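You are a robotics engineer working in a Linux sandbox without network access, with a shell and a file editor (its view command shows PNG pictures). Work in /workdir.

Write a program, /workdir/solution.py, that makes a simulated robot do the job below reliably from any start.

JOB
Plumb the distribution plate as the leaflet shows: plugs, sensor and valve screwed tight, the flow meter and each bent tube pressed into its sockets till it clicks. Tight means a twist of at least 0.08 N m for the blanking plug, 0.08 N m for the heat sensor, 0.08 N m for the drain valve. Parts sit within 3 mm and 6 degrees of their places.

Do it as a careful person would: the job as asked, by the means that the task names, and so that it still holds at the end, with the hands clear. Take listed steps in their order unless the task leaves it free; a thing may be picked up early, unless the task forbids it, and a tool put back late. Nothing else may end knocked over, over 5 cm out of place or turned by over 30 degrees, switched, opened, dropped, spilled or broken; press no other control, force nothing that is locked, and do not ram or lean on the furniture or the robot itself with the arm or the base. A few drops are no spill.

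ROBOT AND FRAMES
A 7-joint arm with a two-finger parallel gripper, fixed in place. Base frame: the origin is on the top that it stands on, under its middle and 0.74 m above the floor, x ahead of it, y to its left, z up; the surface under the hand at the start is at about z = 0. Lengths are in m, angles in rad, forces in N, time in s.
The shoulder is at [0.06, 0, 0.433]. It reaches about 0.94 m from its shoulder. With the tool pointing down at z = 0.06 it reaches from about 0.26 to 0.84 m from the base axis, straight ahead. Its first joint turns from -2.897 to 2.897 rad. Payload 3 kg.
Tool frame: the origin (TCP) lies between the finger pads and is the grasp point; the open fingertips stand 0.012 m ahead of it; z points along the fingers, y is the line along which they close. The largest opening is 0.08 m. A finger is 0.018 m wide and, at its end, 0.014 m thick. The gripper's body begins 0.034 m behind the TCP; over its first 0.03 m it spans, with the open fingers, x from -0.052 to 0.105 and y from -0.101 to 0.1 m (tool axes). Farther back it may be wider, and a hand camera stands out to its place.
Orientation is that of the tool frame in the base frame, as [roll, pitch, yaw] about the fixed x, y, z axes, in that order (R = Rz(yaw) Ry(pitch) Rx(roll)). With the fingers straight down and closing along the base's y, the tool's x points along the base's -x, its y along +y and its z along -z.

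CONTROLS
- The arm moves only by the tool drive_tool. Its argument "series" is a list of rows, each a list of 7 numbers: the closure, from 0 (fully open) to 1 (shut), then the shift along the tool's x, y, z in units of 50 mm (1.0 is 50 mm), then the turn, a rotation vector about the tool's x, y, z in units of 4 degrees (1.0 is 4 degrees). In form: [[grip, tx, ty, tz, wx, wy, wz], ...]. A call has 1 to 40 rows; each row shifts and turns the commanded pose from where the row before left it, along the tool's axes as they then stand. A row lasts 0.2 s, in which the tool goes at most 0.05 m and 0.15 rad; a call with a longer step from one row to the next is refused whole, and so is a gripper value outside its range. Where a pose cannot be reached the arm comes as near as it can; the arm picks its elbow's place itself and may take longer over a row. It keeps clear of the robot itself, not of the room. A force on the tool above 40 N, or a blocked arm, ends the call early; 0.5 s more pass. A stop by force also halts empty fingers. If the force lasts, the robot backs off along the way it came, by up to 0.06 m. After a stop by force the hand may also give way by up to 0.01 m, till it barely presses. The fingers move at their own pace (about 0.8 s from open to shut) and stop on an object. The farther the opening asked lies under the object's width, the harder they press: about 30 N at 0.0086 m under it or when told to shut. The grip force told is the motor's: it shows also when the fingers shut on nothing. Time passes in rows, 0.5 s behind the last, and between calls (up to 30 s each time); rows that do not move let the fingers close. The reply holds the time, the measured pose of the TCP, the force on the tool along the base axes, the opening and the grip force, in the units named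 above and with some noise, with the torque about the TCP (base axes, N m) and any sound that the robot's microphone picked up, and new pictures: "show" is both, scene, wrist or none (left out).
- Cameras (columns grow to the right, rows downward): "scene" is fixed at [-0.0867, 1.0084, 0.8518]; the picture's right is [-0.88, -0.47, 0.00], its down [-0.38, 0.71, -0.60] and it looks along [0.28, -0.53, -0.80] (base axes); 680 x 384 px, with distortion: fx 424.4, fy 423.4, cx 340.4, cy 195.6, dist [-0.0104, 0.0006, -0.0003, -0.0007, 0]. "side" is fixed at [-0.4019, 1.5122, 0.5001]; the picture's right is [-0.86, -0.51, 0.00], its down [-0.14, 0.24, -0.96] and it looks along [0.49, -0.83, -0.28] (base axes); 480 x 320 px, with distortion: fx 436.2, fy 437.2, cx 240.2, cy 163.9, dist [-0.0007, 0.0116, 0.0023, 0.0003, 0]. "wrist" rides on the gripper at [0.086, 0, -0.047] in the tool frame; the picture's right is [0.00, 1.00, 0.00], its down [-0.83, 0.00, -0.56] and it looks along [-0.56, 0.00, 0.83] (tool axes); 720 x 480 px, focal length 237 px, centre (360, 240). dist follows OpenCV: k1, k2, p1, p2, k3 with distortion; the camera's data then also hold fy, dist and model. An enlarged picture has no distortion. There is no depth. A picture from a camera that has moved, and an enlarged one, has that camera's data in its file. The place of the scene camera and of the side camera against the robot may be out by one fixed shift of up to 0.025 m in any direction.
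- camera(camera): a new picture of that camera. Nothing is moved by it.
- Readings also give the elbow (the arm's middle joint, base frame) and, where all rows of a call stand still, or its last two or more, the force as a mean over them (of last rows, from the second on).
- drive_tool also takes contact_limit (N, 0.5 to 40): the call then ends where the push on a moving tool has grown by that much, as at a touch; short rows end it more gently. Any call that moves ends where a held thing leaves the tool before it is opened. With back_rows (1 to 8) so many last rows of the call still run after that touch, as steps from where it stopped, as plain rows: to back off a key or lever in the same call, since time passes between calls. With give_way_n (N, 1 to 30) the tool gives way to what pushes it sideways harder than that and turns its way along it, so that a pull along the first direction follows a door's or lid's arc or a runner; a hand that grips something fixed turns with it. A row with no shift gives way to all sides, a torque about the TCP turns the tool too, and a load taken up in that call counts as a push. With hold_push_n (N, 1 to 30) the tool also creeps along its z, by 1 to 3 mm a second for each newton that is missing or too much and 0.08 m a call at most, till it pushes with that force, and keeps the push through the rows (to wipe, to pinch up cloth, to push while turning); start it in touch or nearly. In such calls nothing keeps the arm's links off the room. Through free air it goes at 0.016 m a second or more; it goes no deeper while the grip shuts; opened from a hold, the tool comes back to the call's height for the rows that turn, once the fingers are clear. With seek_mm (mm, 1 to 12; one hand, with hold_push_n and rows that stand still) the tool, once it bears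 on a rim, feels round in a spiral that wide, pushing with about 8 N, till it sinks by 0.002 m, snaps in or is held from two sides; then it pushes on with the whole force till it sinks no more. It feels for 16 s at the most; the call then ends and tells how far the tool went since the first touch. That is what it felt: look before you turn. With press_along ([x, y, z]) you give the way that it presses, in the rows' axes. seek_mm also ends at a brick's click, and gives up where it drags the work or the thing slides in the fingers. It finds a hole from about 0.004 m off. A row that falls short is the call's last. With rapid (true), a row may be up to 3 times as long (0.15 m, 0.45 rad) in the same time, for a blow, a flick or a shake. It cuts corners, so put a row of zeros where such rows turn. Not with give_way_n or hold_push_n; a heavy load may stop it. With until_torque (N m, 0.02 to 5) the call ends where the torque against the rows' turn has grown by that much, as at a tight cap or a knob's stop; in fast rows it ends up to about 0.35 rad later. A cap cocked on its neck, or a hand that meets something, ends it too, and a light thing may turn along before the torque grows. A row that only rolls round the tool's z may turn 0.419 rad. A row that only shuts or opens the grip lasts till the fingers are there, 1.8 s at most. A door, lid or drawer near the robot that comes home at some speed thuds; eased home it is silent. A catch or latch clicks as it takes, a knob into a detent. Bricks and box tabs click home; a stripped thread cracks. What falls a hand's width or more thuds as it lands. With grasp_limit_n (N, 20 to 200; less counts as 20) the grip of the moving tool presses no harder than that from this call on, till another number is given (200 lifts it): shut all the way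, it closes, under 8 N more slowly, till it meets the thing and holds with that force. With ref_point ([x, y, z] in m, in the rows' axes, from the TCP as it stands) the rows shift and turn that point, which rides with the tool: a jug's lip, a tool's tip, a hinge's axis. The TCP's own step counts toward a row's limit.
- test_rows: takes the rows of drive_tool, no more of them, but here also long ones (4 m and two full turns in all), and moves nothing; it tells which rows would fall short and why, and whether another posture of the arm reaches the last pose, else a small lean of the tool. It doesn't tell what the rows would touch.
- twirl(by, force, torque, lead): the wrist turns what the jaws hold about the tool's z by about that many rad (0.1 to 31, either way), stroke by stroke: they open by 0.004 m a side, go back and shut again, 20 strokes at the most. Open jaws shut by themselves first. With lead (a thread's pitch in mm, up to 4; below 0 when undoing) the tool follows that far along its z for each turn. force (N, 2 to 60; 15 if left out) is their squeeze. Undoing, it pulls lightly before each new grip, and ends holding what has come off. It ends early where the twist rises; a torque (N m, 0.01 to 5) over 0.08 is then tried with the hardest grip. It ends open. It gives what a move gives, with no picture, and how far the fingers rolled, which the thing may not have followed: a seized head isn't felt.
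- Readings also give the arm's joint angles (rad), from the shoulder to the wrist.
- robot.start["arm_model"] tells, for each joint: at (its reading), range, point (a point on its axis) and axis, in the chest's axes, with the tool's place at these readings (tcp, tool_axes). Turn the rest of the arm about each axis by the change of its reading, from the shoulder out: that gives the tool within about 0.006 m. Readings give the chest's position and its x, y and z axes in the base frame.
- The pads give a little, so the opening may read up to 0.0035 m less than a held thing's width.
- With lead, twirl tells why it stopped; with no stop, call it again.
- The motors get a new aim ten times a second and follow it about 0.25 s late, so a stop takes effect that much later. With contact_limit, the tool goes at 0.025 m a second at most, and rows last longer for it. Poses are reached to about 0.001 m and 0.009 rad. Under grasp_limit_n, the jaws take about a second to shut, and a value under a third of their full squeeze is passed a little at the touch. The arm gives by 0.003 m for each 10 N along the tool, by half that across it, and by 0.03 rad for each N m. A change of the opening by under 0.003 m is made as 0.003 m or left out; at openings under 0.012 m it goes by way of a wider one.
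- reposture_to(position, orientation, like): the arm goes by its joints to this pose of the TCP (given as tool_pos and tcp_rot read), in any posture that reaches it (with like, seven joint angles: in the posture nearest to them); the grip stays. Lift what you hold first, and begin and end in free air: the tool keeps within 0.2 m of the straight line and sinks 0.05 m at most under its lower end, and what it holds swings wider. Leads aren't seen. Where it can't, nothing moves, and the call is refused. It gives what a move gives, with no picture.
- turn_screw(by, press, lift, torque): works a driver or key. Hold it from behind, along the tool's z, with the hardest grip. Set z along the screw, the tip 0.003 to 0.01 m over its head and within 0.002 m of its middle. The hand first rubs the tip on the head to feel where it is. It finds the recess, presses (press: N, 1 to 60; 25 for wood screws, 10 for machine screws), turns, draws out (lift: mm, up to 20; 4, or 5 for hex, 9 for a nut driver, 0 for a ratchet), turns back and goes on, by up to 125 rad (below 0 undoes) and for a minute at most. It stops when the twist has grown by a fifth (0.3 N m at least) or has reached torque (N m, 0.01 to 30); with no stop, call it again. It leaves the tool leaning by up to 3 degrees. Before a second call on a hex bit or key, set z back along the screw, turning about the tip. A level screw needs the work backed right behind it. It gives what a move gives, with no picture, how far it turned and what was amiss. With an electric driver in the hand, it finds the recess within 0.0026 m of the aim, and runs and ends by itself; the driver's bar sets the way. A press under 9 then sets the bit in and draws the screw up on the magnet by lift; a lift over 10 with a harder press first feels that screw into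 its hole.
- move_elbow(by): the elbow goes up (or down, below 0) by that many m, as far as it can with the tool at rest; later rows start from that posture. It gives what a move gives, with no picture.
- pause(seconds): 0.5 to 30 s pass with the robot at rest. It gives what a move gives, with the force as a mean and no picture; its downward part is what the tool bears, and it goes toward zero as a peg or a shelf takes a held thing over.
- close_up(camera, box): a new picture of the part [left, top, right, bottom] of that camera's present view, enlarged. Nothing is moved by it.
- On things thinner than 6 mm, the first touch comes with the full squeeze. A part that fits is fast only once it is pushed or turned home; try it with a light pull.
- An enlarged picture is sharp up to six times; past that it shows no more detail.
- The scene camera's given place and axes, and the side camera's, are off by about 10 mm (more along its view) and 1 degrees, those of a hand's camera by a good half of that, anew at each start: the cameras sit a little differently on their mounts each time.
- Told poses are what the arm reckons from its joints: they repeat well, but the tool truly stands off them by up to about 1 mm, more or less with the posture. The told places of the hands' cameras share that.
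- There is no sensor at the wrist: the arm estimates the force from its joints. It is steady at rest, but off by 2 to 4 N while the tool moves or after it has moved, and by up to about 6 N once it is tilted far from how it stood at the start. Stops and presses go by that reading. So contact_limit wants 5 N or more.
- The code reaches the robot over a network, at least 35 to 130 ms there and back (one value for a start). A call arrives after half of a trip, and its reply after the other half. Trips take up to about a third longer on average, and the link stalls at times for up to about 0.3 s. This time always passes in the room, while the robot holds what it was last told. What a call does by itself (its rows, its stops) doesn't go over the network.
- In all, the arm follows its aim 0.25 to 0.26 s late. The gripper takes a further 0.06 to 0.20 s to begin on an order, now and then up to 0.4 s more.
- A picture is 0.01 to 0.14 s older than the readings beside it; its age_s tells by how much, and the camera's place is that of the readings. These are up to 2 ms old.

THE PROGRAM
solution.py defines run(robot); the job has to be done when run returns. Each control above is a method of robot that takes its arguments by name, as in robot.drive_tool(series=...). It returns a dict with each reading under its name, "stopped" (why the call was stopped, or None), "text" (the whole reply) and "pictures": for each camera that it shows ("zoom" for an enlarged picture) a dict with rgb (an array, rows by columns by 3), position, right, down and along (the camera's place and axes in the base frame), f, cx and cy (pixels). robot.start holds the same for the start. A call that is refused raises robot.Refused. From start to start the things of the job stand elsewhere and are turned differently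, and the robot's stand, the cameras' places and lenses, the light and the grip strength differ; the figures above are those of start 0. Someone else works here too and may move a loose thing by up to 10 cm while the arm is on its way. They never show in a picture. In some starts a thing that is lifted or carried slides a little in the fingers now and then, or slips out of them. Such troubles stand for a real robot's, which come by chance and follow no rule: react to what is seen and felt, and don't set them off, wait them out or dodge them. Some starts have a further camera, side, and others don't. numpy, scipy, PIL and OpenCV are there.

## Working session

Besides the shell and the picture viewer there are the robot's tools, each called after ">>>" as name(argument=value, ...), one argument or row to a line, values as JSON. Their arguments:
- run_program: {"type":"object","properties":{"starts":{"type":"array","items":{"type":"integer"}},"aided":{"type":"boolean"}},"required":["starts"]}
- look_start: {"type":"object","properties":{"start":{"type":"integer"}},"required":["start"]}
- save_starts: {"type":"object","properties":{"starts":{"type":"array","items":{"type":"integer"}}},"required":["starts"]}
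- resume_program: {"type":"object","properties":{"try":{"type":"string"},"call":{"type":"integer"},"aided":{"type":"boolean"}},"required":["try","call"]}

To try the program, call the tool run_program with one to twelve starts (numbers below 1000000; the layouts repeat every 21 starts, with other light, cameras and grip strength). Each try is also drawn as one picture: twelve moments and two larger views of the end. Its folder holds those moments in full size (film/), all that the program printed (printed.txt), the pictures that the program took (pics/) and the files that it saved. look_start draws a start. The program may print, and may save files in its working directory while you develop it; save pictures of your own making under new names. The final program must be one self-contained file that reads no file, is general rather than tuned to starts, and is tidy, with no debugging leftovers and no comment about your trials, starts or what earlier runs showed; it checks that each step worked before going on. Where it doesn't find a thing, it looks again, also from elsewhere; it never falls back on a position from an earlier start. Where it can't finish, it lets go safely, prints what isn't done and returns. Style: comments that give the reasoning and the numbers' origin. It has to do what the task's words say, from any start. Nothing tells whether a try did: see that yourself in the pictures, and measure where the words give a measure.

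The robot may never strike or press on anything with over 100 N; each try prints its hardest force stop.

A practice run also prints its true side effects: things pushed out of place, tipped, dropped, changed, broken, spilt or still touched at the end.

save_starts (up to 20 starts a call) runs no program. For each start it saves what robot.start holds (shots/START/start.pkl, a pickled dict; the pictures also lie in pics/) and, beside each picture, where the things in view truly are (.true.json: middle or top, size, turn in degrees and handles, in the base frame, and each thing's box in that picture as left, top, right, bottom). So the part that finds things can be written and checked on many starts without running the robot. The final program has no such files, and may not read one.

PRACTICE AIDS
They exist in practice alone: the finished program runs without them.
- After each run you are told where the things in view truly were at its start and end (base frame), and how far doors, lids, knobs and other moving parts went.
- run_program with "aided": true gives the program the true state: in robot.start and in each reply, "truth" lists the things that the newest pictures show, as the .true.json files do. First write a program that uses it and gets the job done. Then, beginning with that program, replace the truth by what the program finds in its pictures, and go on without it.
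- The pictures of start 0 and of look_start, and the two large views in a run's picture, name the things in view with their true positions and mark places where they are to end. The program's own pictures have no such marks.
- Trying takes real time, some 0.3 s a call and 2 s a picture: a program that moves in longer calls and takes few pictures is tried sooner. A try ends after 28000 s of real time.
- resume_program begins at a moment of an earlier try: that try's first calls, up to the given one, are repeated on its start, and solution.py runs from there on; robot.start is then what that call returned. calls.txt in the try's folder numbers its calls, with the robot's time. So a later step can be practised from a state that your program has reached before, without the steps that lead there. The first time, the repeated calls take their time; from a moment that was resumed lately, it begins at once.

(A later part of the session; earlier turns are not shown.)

```bash
cd /workdir; cat src/80_work.py
```

```text
# ------------------------------------------------------------------------------------------------
# Taking and leaving parts
# ------------------------------------------------------------------------------------------------

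GIVE = 0.0003           # m for each N that the arm gives along the tool
# Between the pads a part can slide and roll, but hardly shift across or swivel; in the frame of its hold.
SLIP = np.array([0.003, 0.0005, 0.003, 8 * DEG, 4 * DEG, 0.5 * DEG])


class Load:
    """A part in the fingers, with its pose in the tool frame and its width as the fingers read it."""

    def __init__(self, part, grip, pose, width):
        self.part, self.kind, self.grip, self.pose, self.width = part, part.model, grip, pose, width

    @property
    def skin(self):
        return put(self.pose, self.kind.skin[::3])


def check_hold(cell):
    """Notes where the held part is now, or that it is gone."""
    arm, load = cell.arm, cell.load
    load.part.pose = arm.pose @ load.pose
    if arm.width < 0.005:
        cell.load = None
        lose(cell, load.part)
        raise Trouble(f'the {load.kind.name} is not in the fingers')


def last_look(cell, move):
    """Sees from the standoff that the part is still there, and takes out the arm's error at this posture."""
    part, kind = move.part, move.part.model
    views = part.views + [cell.snap(put(part.pose, kind.skin), 40).grained(put(part.pose, kind.middle), 0.0005)]
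    sigma = np.array([0.0015] * 3 + [0.0003 / kind.size] * 3)
    pose, found, seen = fit_outline(kind, part.pose, views, screen(cell.things(part)), sigma, 0.0012, 0.0008, move.grip.hold)
    if seen[-1] > 3 and found[-1] / seen[-1] < 0.4 * found[:-1].sum() / seen[:-1].sum():
        raise Trouble(f'the {kind.name} has been moved')
    point = put(move.turn, move.grip.hold[:3, 3])
    part.pose = shifted(part.pose, put(pose, point) - put(part.pose, point))


def take(cell, move):
    """Closes the fingers on the part with the move's grip."""
    arm, part, kind, grip = cell.arm, move.part, move.part.model, move.grip
    arm.grip(grip.width + 2 * cell.play)
    cell.failed.append(part.pose @ move.turn @ grip.hand)       # till the move has worked
    travel(arm, backed(cell.failed[-1]), cell.things())
    last_look(cell, move)
    part.views = []
    hand = part.pose @ move.turn @ grip.hand
    if not arm.reaches([hand]):
        raise Trouble(f'the {kind.name} is out of reach')
    go(arm, [backed(hand, 0.035)])
    if feel(arm, backed(hand, 0.003)):
        feel(arm, hand)
    # A hand that stopped short will do as long as the pads, which end at z = 0.012, still cover the hold.
    pose = shifted(inv(grip.hand), put(inv(arm.pose), hand[:3, 3]) * [1, 0, 1])
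    if put(pose, grip.hold[:3, 3])[2] > 0.0105 or apart(arm.pose, hand)[0] > 0.006:
        raise Trouble(f'the fingers met something on their way to the {kind.name}')
    arm.grip(0)
    cell.load = Load(part, grip, pose, arm.width)
    check_hold(cell)
    if not grip.rough and abs(arm.width - grip.width + 0.0007) > 0.003:
        let_go(cell)
        raise Trouble(f'the fingers did not close squarely on the {kind.name}')


def lift_off(cell):
    """Lifts the held part clear of what it stood in. Tells whether it came free; else it is left as it was."""
    start = cell.arm.pose
    free = feel(cell.arm, lifted(start, 0.03), 12)
    if not free and cell.arm.width > 0.005:
        feel(cell.arm, start)
    check_hold(cell)
    return free


def let_go(cell):
    """Opens the fingers round the part, and draws them back."""
    arm, load = cell.arm, cell.load
    load.part.pose, cell.load = arm.pose @ load.pose, None
    arm.grip(max(load.width, load.grip.width) + 2 * cell.play)
    if not feel(arm, backed(arm.pose, 0.035)):
        raise Trouble('the fingers are caught')
    go(arm, [backed(arm.pose, STANDOFF - 0.035)])


def relax(arm, idle):
    """Takes the push off, so that the hand does not spring down when it opens."""
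    for _ in range(4):
        push = arm.force[2] - idle[2]
        if push < 4:
            break
        go(arm, [lifted(arm.pose, GIVE * (push - 1))], rest=2)


def carry_to(cell, goal, height):
    """Brings the held part to a height over the goal."""
    try:
        travel(cell.arm, lifted(goal, height) @ inv(cell.load.pose), cell.things(cell.load.part), cell.load.skin)
    finally:
        check_hold(cell)


def second_view(cell, part, error=np.eye(4)):
    """The part as the fixed camera sees it, in a list that is empty if that camera could not be calibrated.

    The hand's camera sees a held tube edge-on, and so cannot tell how far it has slid along the pads.
    error takes the plate's true pose to the one that it seems to have from the hand.
    """
    if not cell.scene_known:
        return []
    view = cell.snap_from_afar(put(part.pose, part.model.skin))
    view.pose = error @ view.pose
    return [view]


def fit_in_hand(cell, views, wobble):
    """Finds the held part's pose anew, also where it has slid by more than a fit reaches. Gives its score."""
    load, hand = cell.load, cell.arm.pose
    kind, hold = load.kind, load.grip.hold
    views = [view.grained(hand[:3, 3], 0.00025) for view in views]

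    def fitted(pose, trust):
        pose, found, seen = fit_outline(kind, pose, views, screen(cell.fitted), SLIP, 0.0015, wobble, hold)
        return trust * found.sum() / (seen.sum() + 3), pose

    slips = np.random.default_rng(0).normal(size=(2500, 6)) * SLIP * np.linspace(0.3, 2, 2500)[:, None]
    poses = hand @ load.pose @ hold @ np.array([nudge(slip) for slip in slips]) @ inv(hold)
    poses, scores = climb(kind, poses[np.argsort(-rough_score(kind, poses, views))[:30]], views)
    others = poses[spread_out(signature(kind, poses), np.argsort(-scores), 0.002, 3)]
    score, pose = best_first([fitted(hand @ load.pose, 1)] + [fitted(pose, 0.9) for pose in others])[0]
    load.pose = inv(hand) @ pose
    check_hold(cell)
    return score


def set_down(cell, goal):
    """Puts the held part down on the table, about at the goal."""
    arm, load = cell.arm, cell.load
    carry_to(cell, goal, 0.025)
    if not load.grip.rough:
        fit_in_hand(cell, second_view(cell, load.part) + [cell.snap(put(load.part.pose, load.kind.skin))], 0.001)
    hand = goal @ inv(load.pose)
    if least_gap(cell.things(load.part), [hand], np.r_[PALM_SKIN, finger_skin(load.width + 2 * cell.play)])[0] < -0.001:
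        hand = goal @ load.grip.hand        # the part has slid too far for the hand to make up for it
    feel(arm, lifted(hand, 0.012))
    arm.follow([], rest=3)
    idle = arm.force
    feel(arm, hand, 7)
    check_hold(cell)
    relax(arm, idle)
    let_go(cell)


# ------------------------------------------------------------------------------------------------
# Fitting parts
# ------------------------------------------------------------------------------------------------

LEAD = 0.001337         # of the threads, measured over their three turns
TIGHT = 0.15            # N m; nearly twice the least that counts as tight, and the threads bear it
PRESS = 28              # N; push fits need 24 N at most, and the force reading is off by up to 4 N
HOME = 0.002            # seated parts show within 1 mm of their seats, and loose ones stand 2 to 4 mm higher


def look_at_place(cell, part, place):
    """Pictures of the part and its place, and the place as it shows from the hand, with the arm's error in it."""
    # The spacing of the next sockets tells the plate's distance.
    around = put(place, part.model.feet)[:, None] + np.r_[np.eye(3)[:2], -np.eye(3)[:2]] * 0.045
    view = cell.snap(np.r_[put(part.pose, part.model.skin), around.reshape(-1, 3)])
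    sigma = np.array([0.001, 0.001, 0.0006, 0.004, 0.004, 0.004])
    plate, found, seen = fit_outline(PLATE, cell.plate, [view], screen(cell.fitted + cell.loose), sigma, 0.0015,
                                     pivot=inv(cell.plate) @ place)
    if found[0] < 0.2 * seen[0]:
        raise Trouble('the plate does not show clearly')
    error = plate @ inv(cell.plate)
    return second_view(cell, part, error) + [view], error @ place


def aim(cell, place):
    """Looks at the held part over its place. Gives the pose of the hand that puts it there."""
    load = cell.load
    check_hold(cell)
    views, goal = look_at_place(cell, load.part, place)
    if fit_in_hand(cell, views, 0.0002) < 0.2:
        raise Trouble(f'the {load.kind.name} does not show clearly in the fingers')
    hand = goal @ inv(load.pose)
    if load.kind.screwed:           # the hand stays upright, since it is to turn about its own axis
        if tilt(load.pose) > 8 * DEG:
            raise Trouble(f'the {load.kind.name} sits askew in the fingers')
        hand = shifted(place @ load.grip.hand, goal[:3, 3] - (place @ load.grip.hand @ load.pose)[:3, 3])
    points = np.r_[PALM_SKIN, finger_skin(load.width + 0.004)]
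    if least_gap(cell.things(load.part), [hand], points)[0] < -0.001 or not cell.arm.reaches([hand]):
        raise Trouble(f'the {load.kind.name} has slid too far in the fingers')
    return hand


def steer(arm, load, hand, heights):
    """Lowers the part to the heights over the hand's goal in turn. Gives how far its feet are off at the end.

    Joints that stand still stick, so errors are best taken out on the way down.
    """
    for height in heights:
        go(arm, [lifted(hand, height)], 0.004, rest=2)
    feet = put(load.pose, load.kind.feet)
    return length((put(arm.pose, feet) - put(hand, feet))[:, :2]).max()


def bear_down(cell, idle, force, done=lambda: False):
    """Lowers the hand in steps worth 4 N till it pushes with the force, or done() holds. Tells which."""
    for _ in range(30):
        if done():
            return True
        if cell.arm.force[2] - idle[2] > force:
            break
        go(cell.arm, [lifted(cell.arm.pose, -4 * GIVE)], rest=2)
        check_hold(cell)
    return False


def lower_in(cell, place):
    """Sets the held part's feet into their holes. Gives the force that the idle hand reads."""
    arm, load = cell.arm, cell.load
    rim = mouth(load.kind)
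    carry_to(cell, place, rim + 0.022)
    steer(arm, load, aim(cell, place), rim + np.array([0.012, 0.008]))
    for _ in range(4):
        hand = aim(cell, place)
        for _ in range(3):
            if steer(arm, load, hand, rim + np.array([0.005, 0.003, 0.0015])) < 0.0004:
                break
        idle = arm.force

        def under(height):
            return arm.pose[2, 3] - hand[2, 3] < height

        if load.kind.screwed:       # its thread meets the port's 0.3 mm under the rim
            bear_down(cell, idle, 4, lambda: under(rim - 0.002))
            if under(rim + 0.002):
                return idle
        else:                       # its feet slide down to 3 mm over their seats
            if not bear_down(cell, idle, 12, lambda: under(0.005)):
                relax(arm, idle)
                arm.follow([], rest=5, hold_push_n=10, seek_mm=3, press_along=(-arm.pose[2, :3]).tolist())
                check_hold(cell)
            if under(0.007):
                return idle
        relax(arm, idle)
        go(arm, [lifted(hand, rim + 0.008)], 0.004, rest=2)
    raise Trouble(f'the {load.kind.name} does not go into its holes')


def turn(cell, way):
    """Screws the held part in (way 1) or out (-1), stroke by stroke. Gives why the last stroke was stopped."""
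    arm, start, turned = cell.arm, cell.arm.pose, 0.0
    for _ in range(round(4.5 * 2 * np.pi / STROKE)):        # the threads have three turns
        reply = arm.note(cell.robot.twirl(by=way * STROKE, lead=way * LEAD * 1000, torque=TIGHT))
        arm.opening, turned = arm.width, turned + abs(reply['fingers rolled'])
        if reply['stopped']:
            return reply['stopped']
        go(arm, [lifted(start, -way * LEAD * turned / 2 / np.pi)], rest=2)
    return ''


def screw_in(cell):
    """Screws the held part in. Tells whether it came tight."""
    return 'twist' in turn(cell, 1)


def press_in(cell, idle):
    """Presses the held part down till it clicks. Tells whether it did, or else withstands a light pull."""
    arm = cell.arm
    fast = bear_down(cell, idle, PRESS, lambda: any('snap' in sound for sound in arm.sounds))
    relax(arm, idle)
    if not fast:
        start = arm.pose
        go(arm, [lifted(start, 0.003)], rest=3)
        fast = arm.pose[2, 3] - start[2, 3] < 0.0012 and arm.force[2] - idle[2] < -3
        go(arm, [lifted(arm.pose, -0.003)], rest=2)
    return fast


def height_over_seat(cell, part, place):
    """How high the part's feet stand over their seats; endless if it does not show there."""
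    part.pose = place
    views, goal = look_at_place(cell, part, place)
    views = [view.grained(goal[:3, 3], 0.00025) for view in views]
    sigma = np.array([0.0002, 0.0002, 0.003, 0.01, 0.02, 0.002])
    fits = [fit_outline(part.model, lifted(goal, rise), views, screen(cell.things(part)), sigma, 0.0015, 0.0002)
            for rise in (0, 0.003)]
    score, pose = best_first([(found.sum() / (seen.sum() + 3), pose) for pose, found, seen in fits])[0]
    return put(inv(goal) @ pose, part.model.feet)[:, 2].max() if score > 0.25 else np.inf


def advance(cell, part, place):
    """Makes one move toward fitting the part. Tells whether it is fitted now."""
    arm = cell.arm
    move = first_move(cell, part, lambda *args: plan_step(*args, place))
    if not move:
        raise Trouble(f'there is no way to take hold of the {part.model.name}')
    begun, last = (move.part is part and in_its_holes(part.model, pose, place) for pose in (part.pose, move.goal))
    part = move.part
    take(cell, move)
    arm.sounds.clear()
    idle = arm.force
    # A thread that has not caught is lifted and aimed anew; a part that stands in its sockets is only pressed.
    if not (begun and last and not part.model.screwed) and lift_off(cell):
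        cell.failed.pop()
        if not last:
            set_down(cell, move.goal)
            return False
        idle = lower_in(cell, move.goal)
    elif not begun:
        let_go(cell)
        raise Trouble(f'the {part.model.name} is caught')
    fast = screw_in(cell) if part.model.screwed else press_in(cell, idle)
    let_go(cell)
    if not fast:
        raise Trouble(f"the {part.model.name} did not {'come tight' if part.model.screwed else 'click'}")
    if height_over_seat(cell, part, move.goal) > HOME:
        raise Trouble(f'the {part.model.name} does not sit at its place')
    cell.loose.remove(part)
    cell.fitted.append(part)
    if len(cell.loose) + len(cell.fitted) == len(STEPS):
        cell.searches = 0
    return True


# ------------------------------------------------------------------------------------------------
# The job
# ------------------------------------------------------------------------------------------------


def clear_hand(cell):
    """Puts down what the hand still holds, in the rest that is nearest to how it is held, and draws back."""
    arm, load = cell.arm, cell.load
    if load:
        arm.grip(0)
        check_hold(cell)
        lift_off(cell)
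        kind, now = load.kind, load.part.pose
        rest = max(kind.rests, key=lambda rest: rest[2, :3] @ now[2, :3])
        poses = [now @ frame(swing(rest[2, :3], now[2, :3])), now]
        goals = np.concatenate([parking(kind, on_table(kind, pose), open_spots(cell, load.part, 3)) for pose in poses])
        costs, blockers = access(cell, load.part, goals, goals @ inv(load.pose), np.full(len(goals), load.width))
        costs += 10 * np.array([len(some) for some in blockers]) + (np.arange(len(goals)) >= len(goals) / 2)
        load.grip = load.grip._replace(hand=inv(load.pose))
        set_down(cell, goals[np.argmin(costs)])
    elif least_gap(cell.things(), [arm.pose], finger_skin(arm.width))[0] < 0.02:
        feel(arm, backed(arm.pose, 0.04))


def persist(cell, action, tries):
    """Repeats the action till it tells of success, and clears the hand after any trouble."""
    troubled = False
    for _ in range(tries):
        try:
            if troubled:
                clear_hand(cell)
            troubled = False
            if action():
                return True
        except (Trouble, cell.robot.Refused) as trouble:
            print(f'Trying again, since {trouble}.')
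            troubled = True
    return False


def look_over_table(cell):
    settle_doubts(cell, take_stock(cell, cell.survey()))
    return True


def work_on(cell, kind, place):
    """Finds a part of the kind and advances it by one move. Tells whether it is fitted now."""
    find_missing(cell)
    parts = [part for part in cell.loose if part.model is kind]
    if not parts:
        search_table(cell)
        return False
    part = min(parts, key=lambda part: (not in_its_holes(kind, part.pose, place), part.troubles // 2, lean(part.pose)))
    part.troubles += 1
    fitted = advance(cell, part, place)
    part.troubles -= 1
    return fitted


def withdraw(cell):
    clear_hand(cell)
    cell.arm.follow([lifted(cell.arm.pose, 0.1)])
    return True


def run(robot):
    cell = Cell(robot)
    if persist(cell, lambda: look_over_table(cell), 3):
        for kind, place in STEPS:
            if not persist(cell, lambda: work_on(cell, kind, cell.plate @ place), 16):
                break
    persist(cell, lambda: withdraw(cell), 3)
    left = [kind.name for kind, _ in STEPS[len(cell.fitted):]]
    print('Not done: ' + ', '.join(left) + '.' if left else 'All parts are fitted.')
```

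```bash
cd /workdir; cat src/45_world.py src/60_sight.py src/65_stock.py
```

```text
# ------------------------------------------------------------------------------------------------
# What stands on the table
# ------------------------------------------------------------------------------------------------


class Thing:
    """A model at a pose."""

    def __init__(self, model, pose):
        self.model, self.pose = model, pose
        self.views = []             # the close pictures that the pose was last taken from
        self.troubles = 0           # how often handling it went wrong


def distance(things, points, most=0.02):
    """How far each point is from the things, up to most."""
    flat = points.reshape(-1, 3)
    gap = np.full(len(flat), float(most))
    for thing in things:
        shape = thing.model.shape
        local = put(inv(thing.pose), flat)
        near = np.flatnonzero(((local > shape.low - most) & (local < shape.high + most)).all(1))
        for chunk in batches(near, 4000):
            gap[chunk] = np.minimum(gap[chunk], shape.distance(local[chunk]))
    return gap.reshape(points.shape[:-1])


def clearance(things, points, most=0.02):
    """How far each point is from the things and from the table, up to most."""
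    return np.minimum(distance(things, points, most), points[..., 2])


def hides(things, points, eye):
    """Which points the things hide from the eye."""
    behind = np.zeros(len(points), bool)
    for thing in things if len(points) else ():
        back = inv(thing.pose)
        behind |= thing.model.shape.hides(put(back, points), put(back, eye))
    return behind


def screen(things):
    """A test for the points that the things or the hand hide from a view."""
    def hidden(points, view):
        on_hand = length(view.eye - view.hand[:3, 3]) < 0.12        # then the camera's own box is not in the way
        return hides([Thing(Model(fingers(view.opening) + PALM[:1 if on_hand else None]), view.hand), *things], points, view.eye)

    return hidden


def plate_model():
    pieces, outline = [box([-0.15, -0.1, 0], [0.15, 0.1, PLATE_TOP])], []
    for side in 1, -1:                  # the brackets that hold it down
        pieces += [box([side * 0.15, y - 0.012, 0], [side * 0.166, y + 0.012, 0.003]) for y in (0.07, -0.07)]
    for n in NODES:                     # the rim, and the bore at the bottom of its chamfer
        radius, top, bore, depth = (PORT_RADIUS, PORT_TOP, 0.0057, 0.001) if n in PORTS else \
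            (SOCKET_RADIUS, SOCKET_TOP, 0.0071, 0.0018)
        pieces.append(rod(node(n, PLATE_TOP), node(n, top - depth), radius))
        outline += [circle(node(n, top - 0.0004), radius), circle(node(n, top - depth), bore)]
    points, normals = channel_borders()
    return Model(pieces, outline + [lines(points, np.cross(Z, normals))])


def board(size, extra=()):
    low, high = np.array(size) * [-0.5, -0.5, 0], np.array(size) * [0.5, 0.5, 1]
    edges = box_edges(low, high)
    return Model([box(low, high), *extra], [edges[edges[:, 2] > 0]])


LEAFLET_FACE = frame(rot(X * 62 * DEG))


def leaflet_model():
    """A sheet that leans back from its foot on the x axis: its edges, panel lines and the view from above."""
    along = [(-0.21, 0.21, 0), (-0.2, 0.2, 0.007), (-0.2, 0.2, 0.094), (0.083, 0.185, 0.009), (0.083, 0.185, 0.078)]
    upward = [(x, 0, 0.15) for x in (-0.21, -0.067, 0.068, 0.21)] + [(x, 0.009, 0.078) for x in (0.083, 0.185)]
    ends = [[[a, y, 0], [b, y, 0]] for a, b, y in along] + [[[x, a, 0], [x, b, 0]] for x, a, b in upward]
    return Model([box([-0.21, 0, -0.16], [0.21, 0.302, 0], LEAFLET_FACE)], [straight(*put(LEAFLET_FACE, pair)) for pair in ends])


PLATE, LEAFLET = plate_model(), leaflet_model()
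# What the hand keeps off is 4 mm wider than the sheet, whose side edges show poorly, and has the stand's ledge.
LEAFLET_BODY = Model([box([-0.214, 0, -0.16], [0.214, 0.306, 0], LEAFLET_FACE), box([-0.214, -0.005, 0], [0.214, 0.01, 0.006])])
# The wooden racks lie square to the plate. One has a post that props up the orange tube.
BOARDS = [board([0.184, 0.22, 0.02]), board([0.19, 0.16, 0.02], [rod([0.075, 0.018, 0.02], [0.075, 0.018, 0.084], 0.005)]),
          board([0.2, 0.036, 0.01])]
# The bench ends at a wall, 0.41 m behind the plate's middle.
WALL = Model([box([-2, 0.41, 0], [2, 1, 2])])
# The slab that the robot is bolted to, its pedestal, the robot's foot and its mast, in the base frame.
STAND = Thing(Model([box([-0.25, -0.1305, 0.065], [0.1475, 0.2165, 0.102]), rod([-0.01, 0.045, 0], [-0.01, 0.045, 0.07], 0.125),
                     rod([0.04, 0, 0.1], [0.04, 0, 0.3], 0.095), rod([-0.2, 0.16, 0.1], [-0.2, 0.16, 1], 0.07)]), np.eye(4))

# ------------------------------------------------------------------------------------------------
# Looking round
# ------------------------------------------------------------------------------------------------

# The survey: a spot in the plate's frame, the hand's spin, and the camera's distance. Each part of
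# the table round the plate shows from three or more sides; the near views look into the gaps
# between the plate and the racks.
SURVEY = [(0, 0, 0, 0.34), (0, 0.02, -1.3, 0.34), (-0.16, 0.03, -1.3, 0.22), (-0.22, 0.05, -1.3, 0.34),
          (-0.25, -0.03, 0, 0.34), (-0.2, -0.08, 1.5, 0.34), (-0.16, -0.04, 1.8, 0.22), (0.02, 0.02, 1.5, 0.34),
          (0, -0.05, 2.9, 0.34), (0.12, -0.13, 2.6, 0.34), (0.25, -0.03, 3.1, 0.34), (0.4, 0.02, 2.7, 0.34),
          (0.33, 0.1, 1.3, 0.34), (0.16, 0.14, 0, 0.34), (0.17, 0.03, -0.6, 0.22), (0.36, 0.12, -1.3, 0.34)]
REGION = (-0.42, 0.54), (-0.36, 0.32)       # where parts may lie, in the plate's frame
# Till the table has been seen: anything up to 0.11 m high, and a leaflet of any width close behind the plate.
UNSEEN = Model([box([-1, -1, 0], [1, 1, 0.11]), box([-1, 0, -0.16], [1, 0.302, 0], shifted(LEAFLET_FACE, Y * 0.17))])


def viewpoint(target, away, spin, slant, ahead):
    """The hand's pose that shows the target under a slant from the vertical, and at an angle ahead of the fingers."""
    x, y = target[:2] - SHOULDER
    facing = rot(Z * (np.arctan2(y, x) + spin))
    R = facing @ rot(-Y * (slant - ahead)) @ hand_down(0)
    return frame(R, target - facing @ [np.sin(slant), 0, -np.cos(slant)] * away - R @ CAMERA[:3, 3])


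class Cell:
    """The robot with what it knows of its table."""

    def __init__(self, robot):
        self.robot, self.arm = robot, Arm(robot)
        self.seat, self.plate = Seat(), None
        self.scene, self.scene_known = None, False      # the fixed camera's view, and whether its pose is calibrated
        self.fixtures, self.loose, self.fitted = [], [], []
        self.waiting = []           # parts that cannot be moved out of the way just now
        self.failed = []            # poses of the hand that did not work, so that a new try differs
        self.lost = []              # parts that have to be sought anew, with the poses that they had last
        self.load, self.searches = None, 0
        self.caution, self.play = 1, PLAY       # the share of its usual gaps that the hand keeps, and its fingers' play

    def things(self, *but):
        return [thing for thing in self.fixtures + self.fitted + self.loose if thing not in but]

    def snap(self, points, margin=8):
        """An enlarged picture from the hand's camera that holds the points."""
        blank = {'rgb': np.zeros((*PICTURE[::-1], 0)), 'f': FOCAL, 'cx': CENTRE[0], 'cy': CENTRE[1]}
        return self.snap_box(View(blank, self.seat.place(self.arm.pose)).box_round(points, margin))

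    def snap_box(self, corners):
        picture = self.robot.close_up(camera='wrist', box=corners)['pictures']['zoom']
        return View(picture, self.seat.place(self.arm.pose), self.arm.pose, self.arm.width)

    def snap_from_afar(self, points, margin=8):
        """An enlarged picture from the fixed camera that holds the points."""
        picture = self.robot.close_up(camera='scene', box=self.scene.box_round(points, margin))['pictures']['zoom']
        return View(picture, self.scene.pose, self.arm.pose, self.arm.width)

    def vantages(self, target, away):
        """Clear poses within reach that show the target, with their spins and slants.

        Close to the robot's foot only far and slanting views are to be had, so these fill up a short list.
        """
        rows = np.array([(spin, slant * DEG, ahead * DEG) for spin in np.arange(SPIN_LOW + 0.25, SPIN_HIGH - 0.2, 0.3)
                         for slant, ahead in ((8, 12), (20, 20), (32, 32), (40, 22), (50, 22), (45, 10))])
        points, found = np.r_[PALM_SKIN, finger_skin(self.arm.width)], []
        for more in 1, 1.3, 1.6:
            hands = np.array([viewpoint(target, away * more, *row) for row in rows])
            good = (room_at(self.arm, self.things(), hands) > 0.1) & (least_gap(self.things(), hands, points) > 0.015)
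            found.append((hands[good], rows[good, 0], rows[good, 1]))
            if good.sum() >= 12:
                break
        return [np.concatenate(column) for column in zip(*found)]

    def tour(self, stops):
        """Pictures of the table from the stops, which are given as in SURVEY."""
        views = []
        for x, y, spin, away in stops:
            hands, spins, slants = self.vantages(put(self.plate, [x, y, 0]), away)
            if len(hands):
                travel(self.arm, hands[np.argmin(abs(spins - spin) + 1.5 * abs(slants - 20 * DEG))], self.things())
                views.append(self.snap_box([120, 0, 600, 320]))     # the part of the picture above the fingers
        return views

    def find_plate(self):
        """The plate's rough place from the fixed camera, bettered with the hand's."""
        picture = self.robot.camera(camera='scene')['pictures']['scene']
        pose = frame(np.c_[picture['right'], picture['down'], picture['along']], picture['position'])
        self.scene = View(picture, pose)
        _, self.plate = search_plate(self.scene)
        self.fixtures = [STAND, Thing(WALL, self.plate), Thing(UNSEEN, self.plate)]
        for view in self.tour([(0, -0.02, 0, 0.4)]):
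            score, self.plate = match_plate(view, self.plate, 0.1, np.arange(-6, 7) * DEG, 0.003)
            if score > 0.35:
                return
        raise Trouble('the plate was not found')

    def survey(self):
        """Calibrates both cameras on the plate, and finds the racks and the leaflet. Gives the views."""
        self.find_plate()
        self.fixtures = [STAND, Thing(WALL, self.plate), Thing(UNSEEN, self.plate)]
        views, from_afar = [], []
        for stops in batches(SURVEY, 4):    # at one of these times the arm is out of the fixed camera's way
            views += self.tour(stops)
            from_afar.append(self.snap_from_afar(put(self.plate, PLATE.outline[:, :3]), 20))
        self.seat, self.plate = calibrate(views, self.plate)
        if (pose := calibrate_fixed(from_afar, self.plate)) is not None:
            self.scene.pose, self.scene_known = pose, True
        self.fixtures = [STAND, Thing(WALL, self.plate), Thing(PLATE, self.plate), find_leaflet(views, self.plate),
                         *[find_board(model, views, self.plate) for model in BOARDS]]
        return views

    def look_round(self, part, count=3):
        """Close pictures of a part and what is near it, from sides that differ and are not hidden."""
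        kind, target = part.model, put(part.pose, part.model.middle)
        hands, spins, _ = self.vantages(target, 0.2 + kind.size / 2)
        if not len(hands):
            raise Trouble(f'the {kind.name} cannot be looked at')
        eyes = carry(hands, CAMERA[None, :3, 3])[:, 0]
        points, others = put(part.pose, kind.skin[::len(kind.skin) // 30]), self.things(part)
        merit = np.array([1 - hides(others, points, eye).mean() for eye in eyes]) - 0.03 * abs(spins - polar(self.arm.pose)[5])
        sights, chosen = unit(target - eyes), []
        for _ in range(count):
            parted = np.min([np.minimum(length(sights - sights[i]), 0.7) for i in chosen] or [0], 0)
            chosen.append(np.argmax(merit + 1.5 * parted))
        views = []
        for i in sorted(chosen, key=lambda i: spins[i], reverse=bool(spins[chosen].mean() < polar(self.arm.pose)[5])):
            travel(self.arm, hands[i], self.things())
            views.append(self.snap(target + np.r_[np.eye(3)[:2], -np.eye(3)[:2]] * (kind.size + 0.06)))
        return views

# ------------------------------------------------------------------------------------------------
# Keeping track of the loose parts
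# ------------------------------------------------------------------------------------------------

SURE, LIKELY = 0.5, 0.36        # true parts score 0.55 to 0.8, less if half hidden; look-alikes stay under 0.5
# What stands out most is sought first, so that it cannot pass for a plainer part.
SEARCH_ORDER = sorted(KINDS, key=lambda kind: (kind.screwed, list(COLOURS).index(kind.colour)))


def missing(cell, kind):
    return sum(sort is kind for sort, _ in STEPS) - sum(part.model is kind for part in cell.fitted + cell.loose)


def least_score(cell):
    """The score that counts as a close sighting; it sinks while the whole table is searched in vain."""
    return max(LIKELY - 0.04 * cell.searches, 0.24)


def straightened(kind, pose):
    """The pose set upright if it leans by no more than a fit errs, which is most for a short part."""
    on_the_table = abs(pose[2, 3]) < 0.002
    if lean(pose) > (2 if not kind.screwed else 10 if on_the_table else 5) * DEG:
        return pose
    pose = frame(p=put(pose, kind.middle)) @ frame(swing(pose[:3, 2], Z) @ pose[:3, :3]) @ frame(p=-kind.middle)
    return shifted(pose, -Z * pose[2, 3] * on_the_table)


def square_round(cell, point, half):
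    return [(middle - half, middle + half) for middle in put(inv(cell.plate), point)[:2]]


def inspect(cell, part):
    """Looks closely at where the part should be, and sets its pose anew. Gives its score and the pictures."""
    kind, known = part.model, cell.things(part)
    views = [view.reduced(2) for view in cell.look_round(part)]
    region = square_round(cell, put(part.pose, kind.middle), kind.size + 0.03)
    bars = find_bars(views, cell.plate, region, [kind.radius])[kind.radius]
    found = find_kind(kind, 1, bars, views, known, np.arange(-2, 3) * 15 * DEG)
    score, pose = best_first(found + [judge(kind, part.pose, views, known, reach) for reach in (0.0012, 0.003)])[0]
    if score > least_score(cell):
        part.pose = straightened(kind, pose)
    return score, views


def take_stock(cell, views, region=REGION):
    """Adds the missing parts that show clearly to the loose ones. Gives the doubtful sightings, best first."""
    kinds = [kind for kind in SEARCH_ORDER if missing(cell, kind)]
    bars, doubtful = find_bars(views, cell.plate, region, sorted({kind.radius for kind in kinds})), []
    for kind in kinds:
        count = missing(cell, kind)
        for score, pose in find_kind(kind, count, bars[kind.radius], views, cell.things())[:count + 2]:
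            if score > SURE and missing(cell, kind):
                cell.loose.append(Thing(kind, pose))
            elif score > CHANCE:
                doubtful.append((score, Thing(kind, pose)))
    return [part for _, part in best_first(doubtful)]


def settle_doubts(cell, doubtful):
    """Takes a close look at doubtful sightings of parts that are still missing."""
    weak = []
    for part in doubtful:
        if missing(cell, part.model) and distance(cell.loose, put(part.pose, part.model.marks)).min() > 0:
            score, _ = inspect(cell, part)
            if score > SURE:
                cell.loose.append(part)
            elif score > least_score(cell):
                weak.append((score, part))
    for _, part in best_first(weak):
        if missing(cell, part.model) and distance(cell.loose, put(part.pose, part.model.marks)).min() > 0:
            cell.loose.append(part)


def search_table(cell):
    """Looks for missing parts all over the table, each time from other sides."""
    cell.searches += 1
    turn = 0.5 * np.sin(2.0 * cell.searches)
    views = cell.tour([(x, y, spin + turn, 0.85 * away) for x, y, spin, away in SURVEY])
    settle_doubts(cell, take_stock(cell, views))


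def search_round(cell, part):
    """Looks for a lost part round the place where it was last; it may have been moved by 0.1 m."""
    near = put(part.pose, part.model.middle)
    x, y, _ = put(inv(cell.plate), near)
    views = cell.tour([(x, y, spin, 0.32) for spin in (-1.5, -0.3, 0.9, 2.1, 3.2)])
    settle_doubts(cell, take_stock(cell, views, square_round(cell, near, 0.13 + part.model.size)))


def find_missing(cell):
    """Seeks all parts that are not accounted for, since the hand cannot keep clear of what it does not know."""
    while cell.lost:
        search_round(cell, cell.lost.pop())
    while cell.searches < 3 and any(missing(cell, kind) for kind in KINDS):
        search_table(cell)


def locate(cell, part):
    """Makes sure of a part's pose just before it is handled."""
    score, part.views = inspect(cell, part)
    if score <= least_score(cell):
        lose(cell, part)
        raise Trouble(f'the {part.model.name} is not where it was')


def lose(cell, part):
    cell.loose.remove(part)
    cell.lost.append(part)
```

```bash
cd /workdir; cat dev/log.py; cat dev/exp_head.py; cat lg.sh; ls runs | tail -12; ls cache
```

```text
# ---- development logging
_T0=time.time();_C=[None];_PICS=[]
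_LOG=open('log.txt','w')
def P(*a): print('%4d %4d'%(time.time()-_T0,_C[0].arm.reply['t'] if _C[0] else 0),*a,flush=True,file=_LOG)
class Spy:
    def __init__(s,r): s.r=r;s.truth=[];s.Refused=r.Refused;s.start=r.start;s.n=0;s.see(r.start)
    def see(s,r):
        if r.get('truth'): s.truth=r['truth']
    def __getattr__(s,n):
        def f(**k):
            
            try: r=getattr(s.r,n)(**k)
            except s.Refused as e: P('   REFUSED',s.n,n,str(e)[:200]);raise
            s.n+=1;s.see(r)
            if n=='test_rows' and 'fall short' in r['text']: P('   SHORT',s.n,len(k['series']),r['text'][:330].replace('\n',' | '))
            if n=='twirl': s.rolled+=r['fingers rolled']
            if 'seek_mm' in k: P('   SEEK',r.get('the tool went since the first touch'))
            if r.get('stopped') and 'twist at' not in r['stopped']: P('   STOP',s.n,n,r['stopped'].replace('the force on the tool changed by as much as was asked','touch')[:90].split(';')[0],np.array(r.get('tool_pos',0))*1e3,r.get('ft_force'))
            h=[l for l in r['text'].splitlines() if l.startswith('heard')]
            if h and h!=['heard: snap']: P('   SOUND',s.n,h)
            return r
        return f
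def _err(k,T):
    tr=[t for t in _C[0].robot.truth if t['name'].replace('bent ','')==k.name]
    if not tr: return ''
    H=[Q for kk,Q in STEPS if kk is k][0][:3,:3];s=k.skin@H.T;cen=put(T,((s.min(0)+s.max(0))/2)@H)
    t=min(tr,key=lambda t:length(cen-t['centre']));return 'err %s tilt %.1f/%s'%(((cen-t['centre'])*1e3).round(1),lean(T)/DEG,t['tilt'])
def _nm(k): return k.name.split()[k.screwed or k is METER]
def _say(m,part):
    h=part.pose@m.turn@m.grip.hand;e=m.goal@m.grip.hand
    return '%.2f t%d/%d hold %s'%(m.cost,tilt(h)/DEG,tilt(e)/DEG,(m.grip.hold[:3,3]*1e3).round())+(' lean%d'%(lean(m.goal)/DEG) if lean(m.goal)>.1 else '')+(' rough' if m.grip.rough else '')+(' BOLD' if _C[0].caution<1 else '')+''.join(' !'+b.model.name[:6] for b in m.blockers)
def _wrap(name,after=None,before=None):
    g=globals()[name]
    def f(*a,**k):
        if before: before(*a,**k)
        r=g(*a,**k)
        if after: after(r,*a,**k)
        return r
    globals()[name]=f
def _draw(view,items,tag):
    im=view.rgb.copy()
    for model,T,hid in items:
        p,t,w=model.contour(put(inv(T),view.eye))
        if len(p):
            k=~hid(put(T,p),view);p=p[k]
        for a in view.pixels(put(T,p)):
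            if abs(a).max()<5000: cv2.circle(im,tuple((a*16).astype(int).tolist()),12,(255,0,255) if model is not PLATE else (255,255,0),-1,cv2.LINE_AA,4)
    cv2.imwrite('o%04d_%s.jpg'%(_C[0].robot.n,tag),im[...,::-1])
def _keep(tag,**k):
    pickle.dump(k,open('k%04d_%s.pkl'%(_C[0].robot.n,tag),'wb'))
def _things(ts): return [(getattr(t.model,'name',''),t.pose) for t in ts]
_wrap('take_stock',lambda r,c,*a:P('stock',[_nm(p.model) for p in c.loose],'doubt',[_nm(p.model) for p in r if missing(c,p.model)]))
def _a(r,c,p):
    P('inspect',_nm(p.model),'%.2f'%r[0],put(p.pose,p.model.middle)*1e3,'lean %.0f'%(lean(p.pose)/DEG),_err(p.model,p.pose))
    for i,v in enumerate(r[1]): _draw(v,[(p.model,p.pose,screen(c.things(p)))],'insp%d'%i)
_wrap('inspect',_a)
_wrap('plan_step',lambda r,c,p,pl:P('plan',_nm(p.model),r and _say(r,p),r and in_its_holes(p.model,r.goal,pl)))
_wrap('plan_aside',lambda r,c,p:P('aside',_nm(p.model),r and _say(r,p)))
_wrap('take',lambda r,c,m:P('took call',c.robot.n,'w %.1f'%(c.arm.width*1e3),'short',(c.load.pose@m.grip.hand)[:3,3]*1e3))
_wrap('lift_off',lambda r,c:r or P('CAUGHT'))
_fo=fit_outline
def fit_outline(*a,**k):
    r=_fo(*a,**k);who=sys._getframe(1).f_code.co_name
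    if who=='last_look': P('  hover',r[1]/(r[2]+1e-9),r[2].round(),(r[0][:3,3]-a[1][:3,3])*1e3);_draw(a[2][-1],[(a[0],r[0],a[3])],'hover')
    if who=='fitted': _FITS.append(r)
    return r
import sys,os
_FITS=[]
def _b(c,v,w): c._was=c.load.pose.copy();_FITS.clear()
def _a(r,c,vs,w):
    l=c.load;d=inv(l.grip.hold)@l.grip.hand@l.pose@l.grip.hold;i=int(np.argmin([abs(f[0]-l.part.pose).max() for f in _FITS]))
    P('  inhand %.2f #%d'%(r,i),_FITS[i][1]/(_FITS[i][2]+1e-9),_FITS[i][2].round(),'shift',(d[:3,3]*1e3).round(1),'rot',(rotvec(d[:3,:3])/DEG).round(1),_err(l.kind,l.part.pose))
    _keep('hand',views=[pack(v) for v in vs],kind=l.kind.name,grip=tuple(l.grip),was=c._was,now=l.pose,plate=c.plate,truth=c.robot.truth,fitted=_things(c.fitted))
    for j,v in enumerate(vs): _draw(v,[(l.kind,l.part.pose,screen(c.fitted))],'hand%d'%j)
_wrap('fit_in_hand',_a,_b)
def _a(r,c,p,pl):
    c._seen=r
    if VERBOSE: P('  place',(r[1][:3,3]-pl[:3,3])*1e3,rotvec(r[1][:3,:3]@pl[:3,:3].T)/DEG)
_wrap('look_at_place',_a)
_wrap('steer',lambda r,a,l,h,hs:VERBOSE and P('  steer %.2f'%(r*1e3),err6(a,lifted(h,hs[-1])),a.force))
_wrap('bear_down',lambda r,c,z,f,*d:P('  bear',f,r,c.arm.force-z,'z %.1f'%(c.load.part.pose[2,3]*1e3-28.4)))
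_wrap('turn',lambda r,c,w:P('  turn',w,r[:60],'rolled %.1f'%(c.robot.rolled/2/np.pi)),lambda c,w:setattr(c.robot,'rolled',0))
def _a(r,c,p,pl):
    P('SEAT',_nm(p.model),'%.1f'%(r*1e3),_err(p.model,pl),'call',c.robot.n)
    for j,v in enumerate(c._seen[0]): _draw(v,[(p.model,c._seen[1],screen(c.things(p)))],'seat%d'%j)
_wrap('height_over_seat',_a)
def _a(r,arm,goal,things,load):
    if not r:
        P('   NOWAY',_C[0].robot.n,polar(arm.pose),polar(goal),arm.posture);_keep('way',pose=arm.pose,posture=arm.posture,goal=goal,width=arm.width,load=load,**_state(_C[0]))
_wrap('cross_over',_a)
_wrap('set_down',lambda r,c,g:P('set down, call',c.robot.n))
_wrap('search_round',None,lambda c,p:P('search',_nm(p.model),p.pose[:3,3]));_wrap('search_table',None,lambda c:P('search table'))
_wrap('calibrate_fixed',lambda r,vs,pl:P('scene',None if r is None else ((r[:3,3]-vs[0].eye)*1e3,rotvec(r[:3,:3]@vs[0].pose[:3,:3].T)/DEG)))
def pack(v):
    return dict(rgb=cv2.imencode('.png',v.rgb)[1],f=v.f,cx=v.centre[0]+.5,cy=v.centre[1]+.5,hand=v.hand,opening=v.opening,pose=v.pose)
def _state(c):
    return dict(seat=(c.seat.camera,c.seat.drift),plate=c.plate,fix=[f.pose for f in c.fixtures],loose=_things(c.loose),fitted=_things(c.fitted),opening=c.arm.opening,start=c._start,scene=pack(c.scene),known=c.scene_known)
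_wrap('advance',None,lambda c,*a:_keep('cell',**_state(c)))
def _load(c,d):
    K={k.name:k for k in KINDS};s=d['scene']
    c.seat.camera,c.seat.drift=d['seat'];c.plate=d['plate'];c.scene=View({**s,'rgb':cv2.imdecode(s['rgb'],1)},s['pose']);c.scene_known=d['known']
    c.fixtures=[STAND]+[Thing(m,p) for m,p in zip([WALL,PLATE,LEAFLET_BODY]+BOARDS,d['fix'][1:])]
    c.loose=[Thing(K[n],p) for n,p in d['loose']];c.fitted=[Thing(K[n],p) for n,p in d['fitted']]
_Cell=Cell;RESUME=None;ONLY={};VERBOSE=False;USE_CACHE=True
def Cell(robot):
    sp=Spy(robot);d=RESUME and pickle.load(open(RESUME,'rb'))
    if d: sp.start=d['start'];sp.n=int(RESUME.split('/')[-1][1:5])
    c=_C[0]=_Cell(sp);c._start={k:v for k,v in sp.start.items() if k!='pictures'}
    if d: c.arm.note(robot.start);c.arm.opening=d['opening'];_load(c,d)
    else: c._key='/workdir/cache/%s.pkl'%'_'.join('%.4f'%x for x in robot.start['pictures']['scene']['position'])
    return c
_look=look_over_table
def look_over_table(c):
    if RESUME: return True
    if USE_CACHE and os.path.exists(c._key): _load(c,pickle.load(open(c._key,'rb')));return True
    _look(c)
    try: pickle.dump(_state(c),open(c._key,'wb'))
    except OSError: pass
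    return True
_work=work_on
def work_on(c,kind,place):
    i=int(np.argmin([abs(c.plate@p-place).max() for k,p in STEPS]))
    if ONLY and i not in ONLY or RESUME and any(abs(f.pose[:3,3]-place[:3,3]).max()<1e-3 for f in c.fitted): return True
    return _work(c,kind,place)
_persist=persist
def persist(c,action,tries):
    def f():
        try: return action()
        except Exception as e:
            P('EXC call',c.robot.n,e,'|',' '.join([fr.name for fr in traceback.extract_tb(e.__traceback__) if fr.name not in('f','<lambda>')][3:]));raise
    return _persist(c,f,tries)
import traceback
_print=print
def print(*a,**k):
    if 'file' in k or not str(a[0]).startswith('Trying'): _print(*a,**k)
np.set_printoptions(suppress=True,linewidth=200,precision=2)
import pickle,time
def err6(a,T):
    return np.r_[(a.pose[:3,3]-T[:3,3]),rotvec(a.pose[:3,:3]@T[:3,:3].T)]*1e3
#!/bin/bash
# lg.sh DIR: the main lines of a try's log
f=/workdir/runs/$1/log.txt; [ -f $f ] || f=/workdir/runs/$1/printed.txt
grep -v "steer\|  place\|hover\|bear 12 True\|bear 4 True" $f | awk '{$1="";print}' | cut -c1-${2:-125} 
029_start53
029_start54
029_start57
030_start44
030_start46
030_start47
030_start48
030_start50
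030_start52
030_start53
030_start54
030_start57
-0.0215_0.9290_0.9349.pkl
-0.1765_1.2680_0.9525.pkl
-0.2105_0.9920_0.8200.pkl
-0.3130_1.2149_1.0784.pkl
0.1571_-0.3128_0.9002.pkl
0.3358_1.0041_0.7229.pkl
0.3542_0.8161_0.8359.pkl
0.5195_0.9266_0.6595.pkl
0.5675_0.9565_0.7205.pkl
0.5842_0.8976_0.8213.pkl
0.6647_1.2743_0.7806.pkl
0.9378_0.1063_0.8875.pkl
0.9816_0.9264_1.0857.pkl
1.0442_-0.4614_0.8622.pkl
1.2109_0.1586_0.6137.pkl
1.2659_0.3447_1.0231.pkl
```

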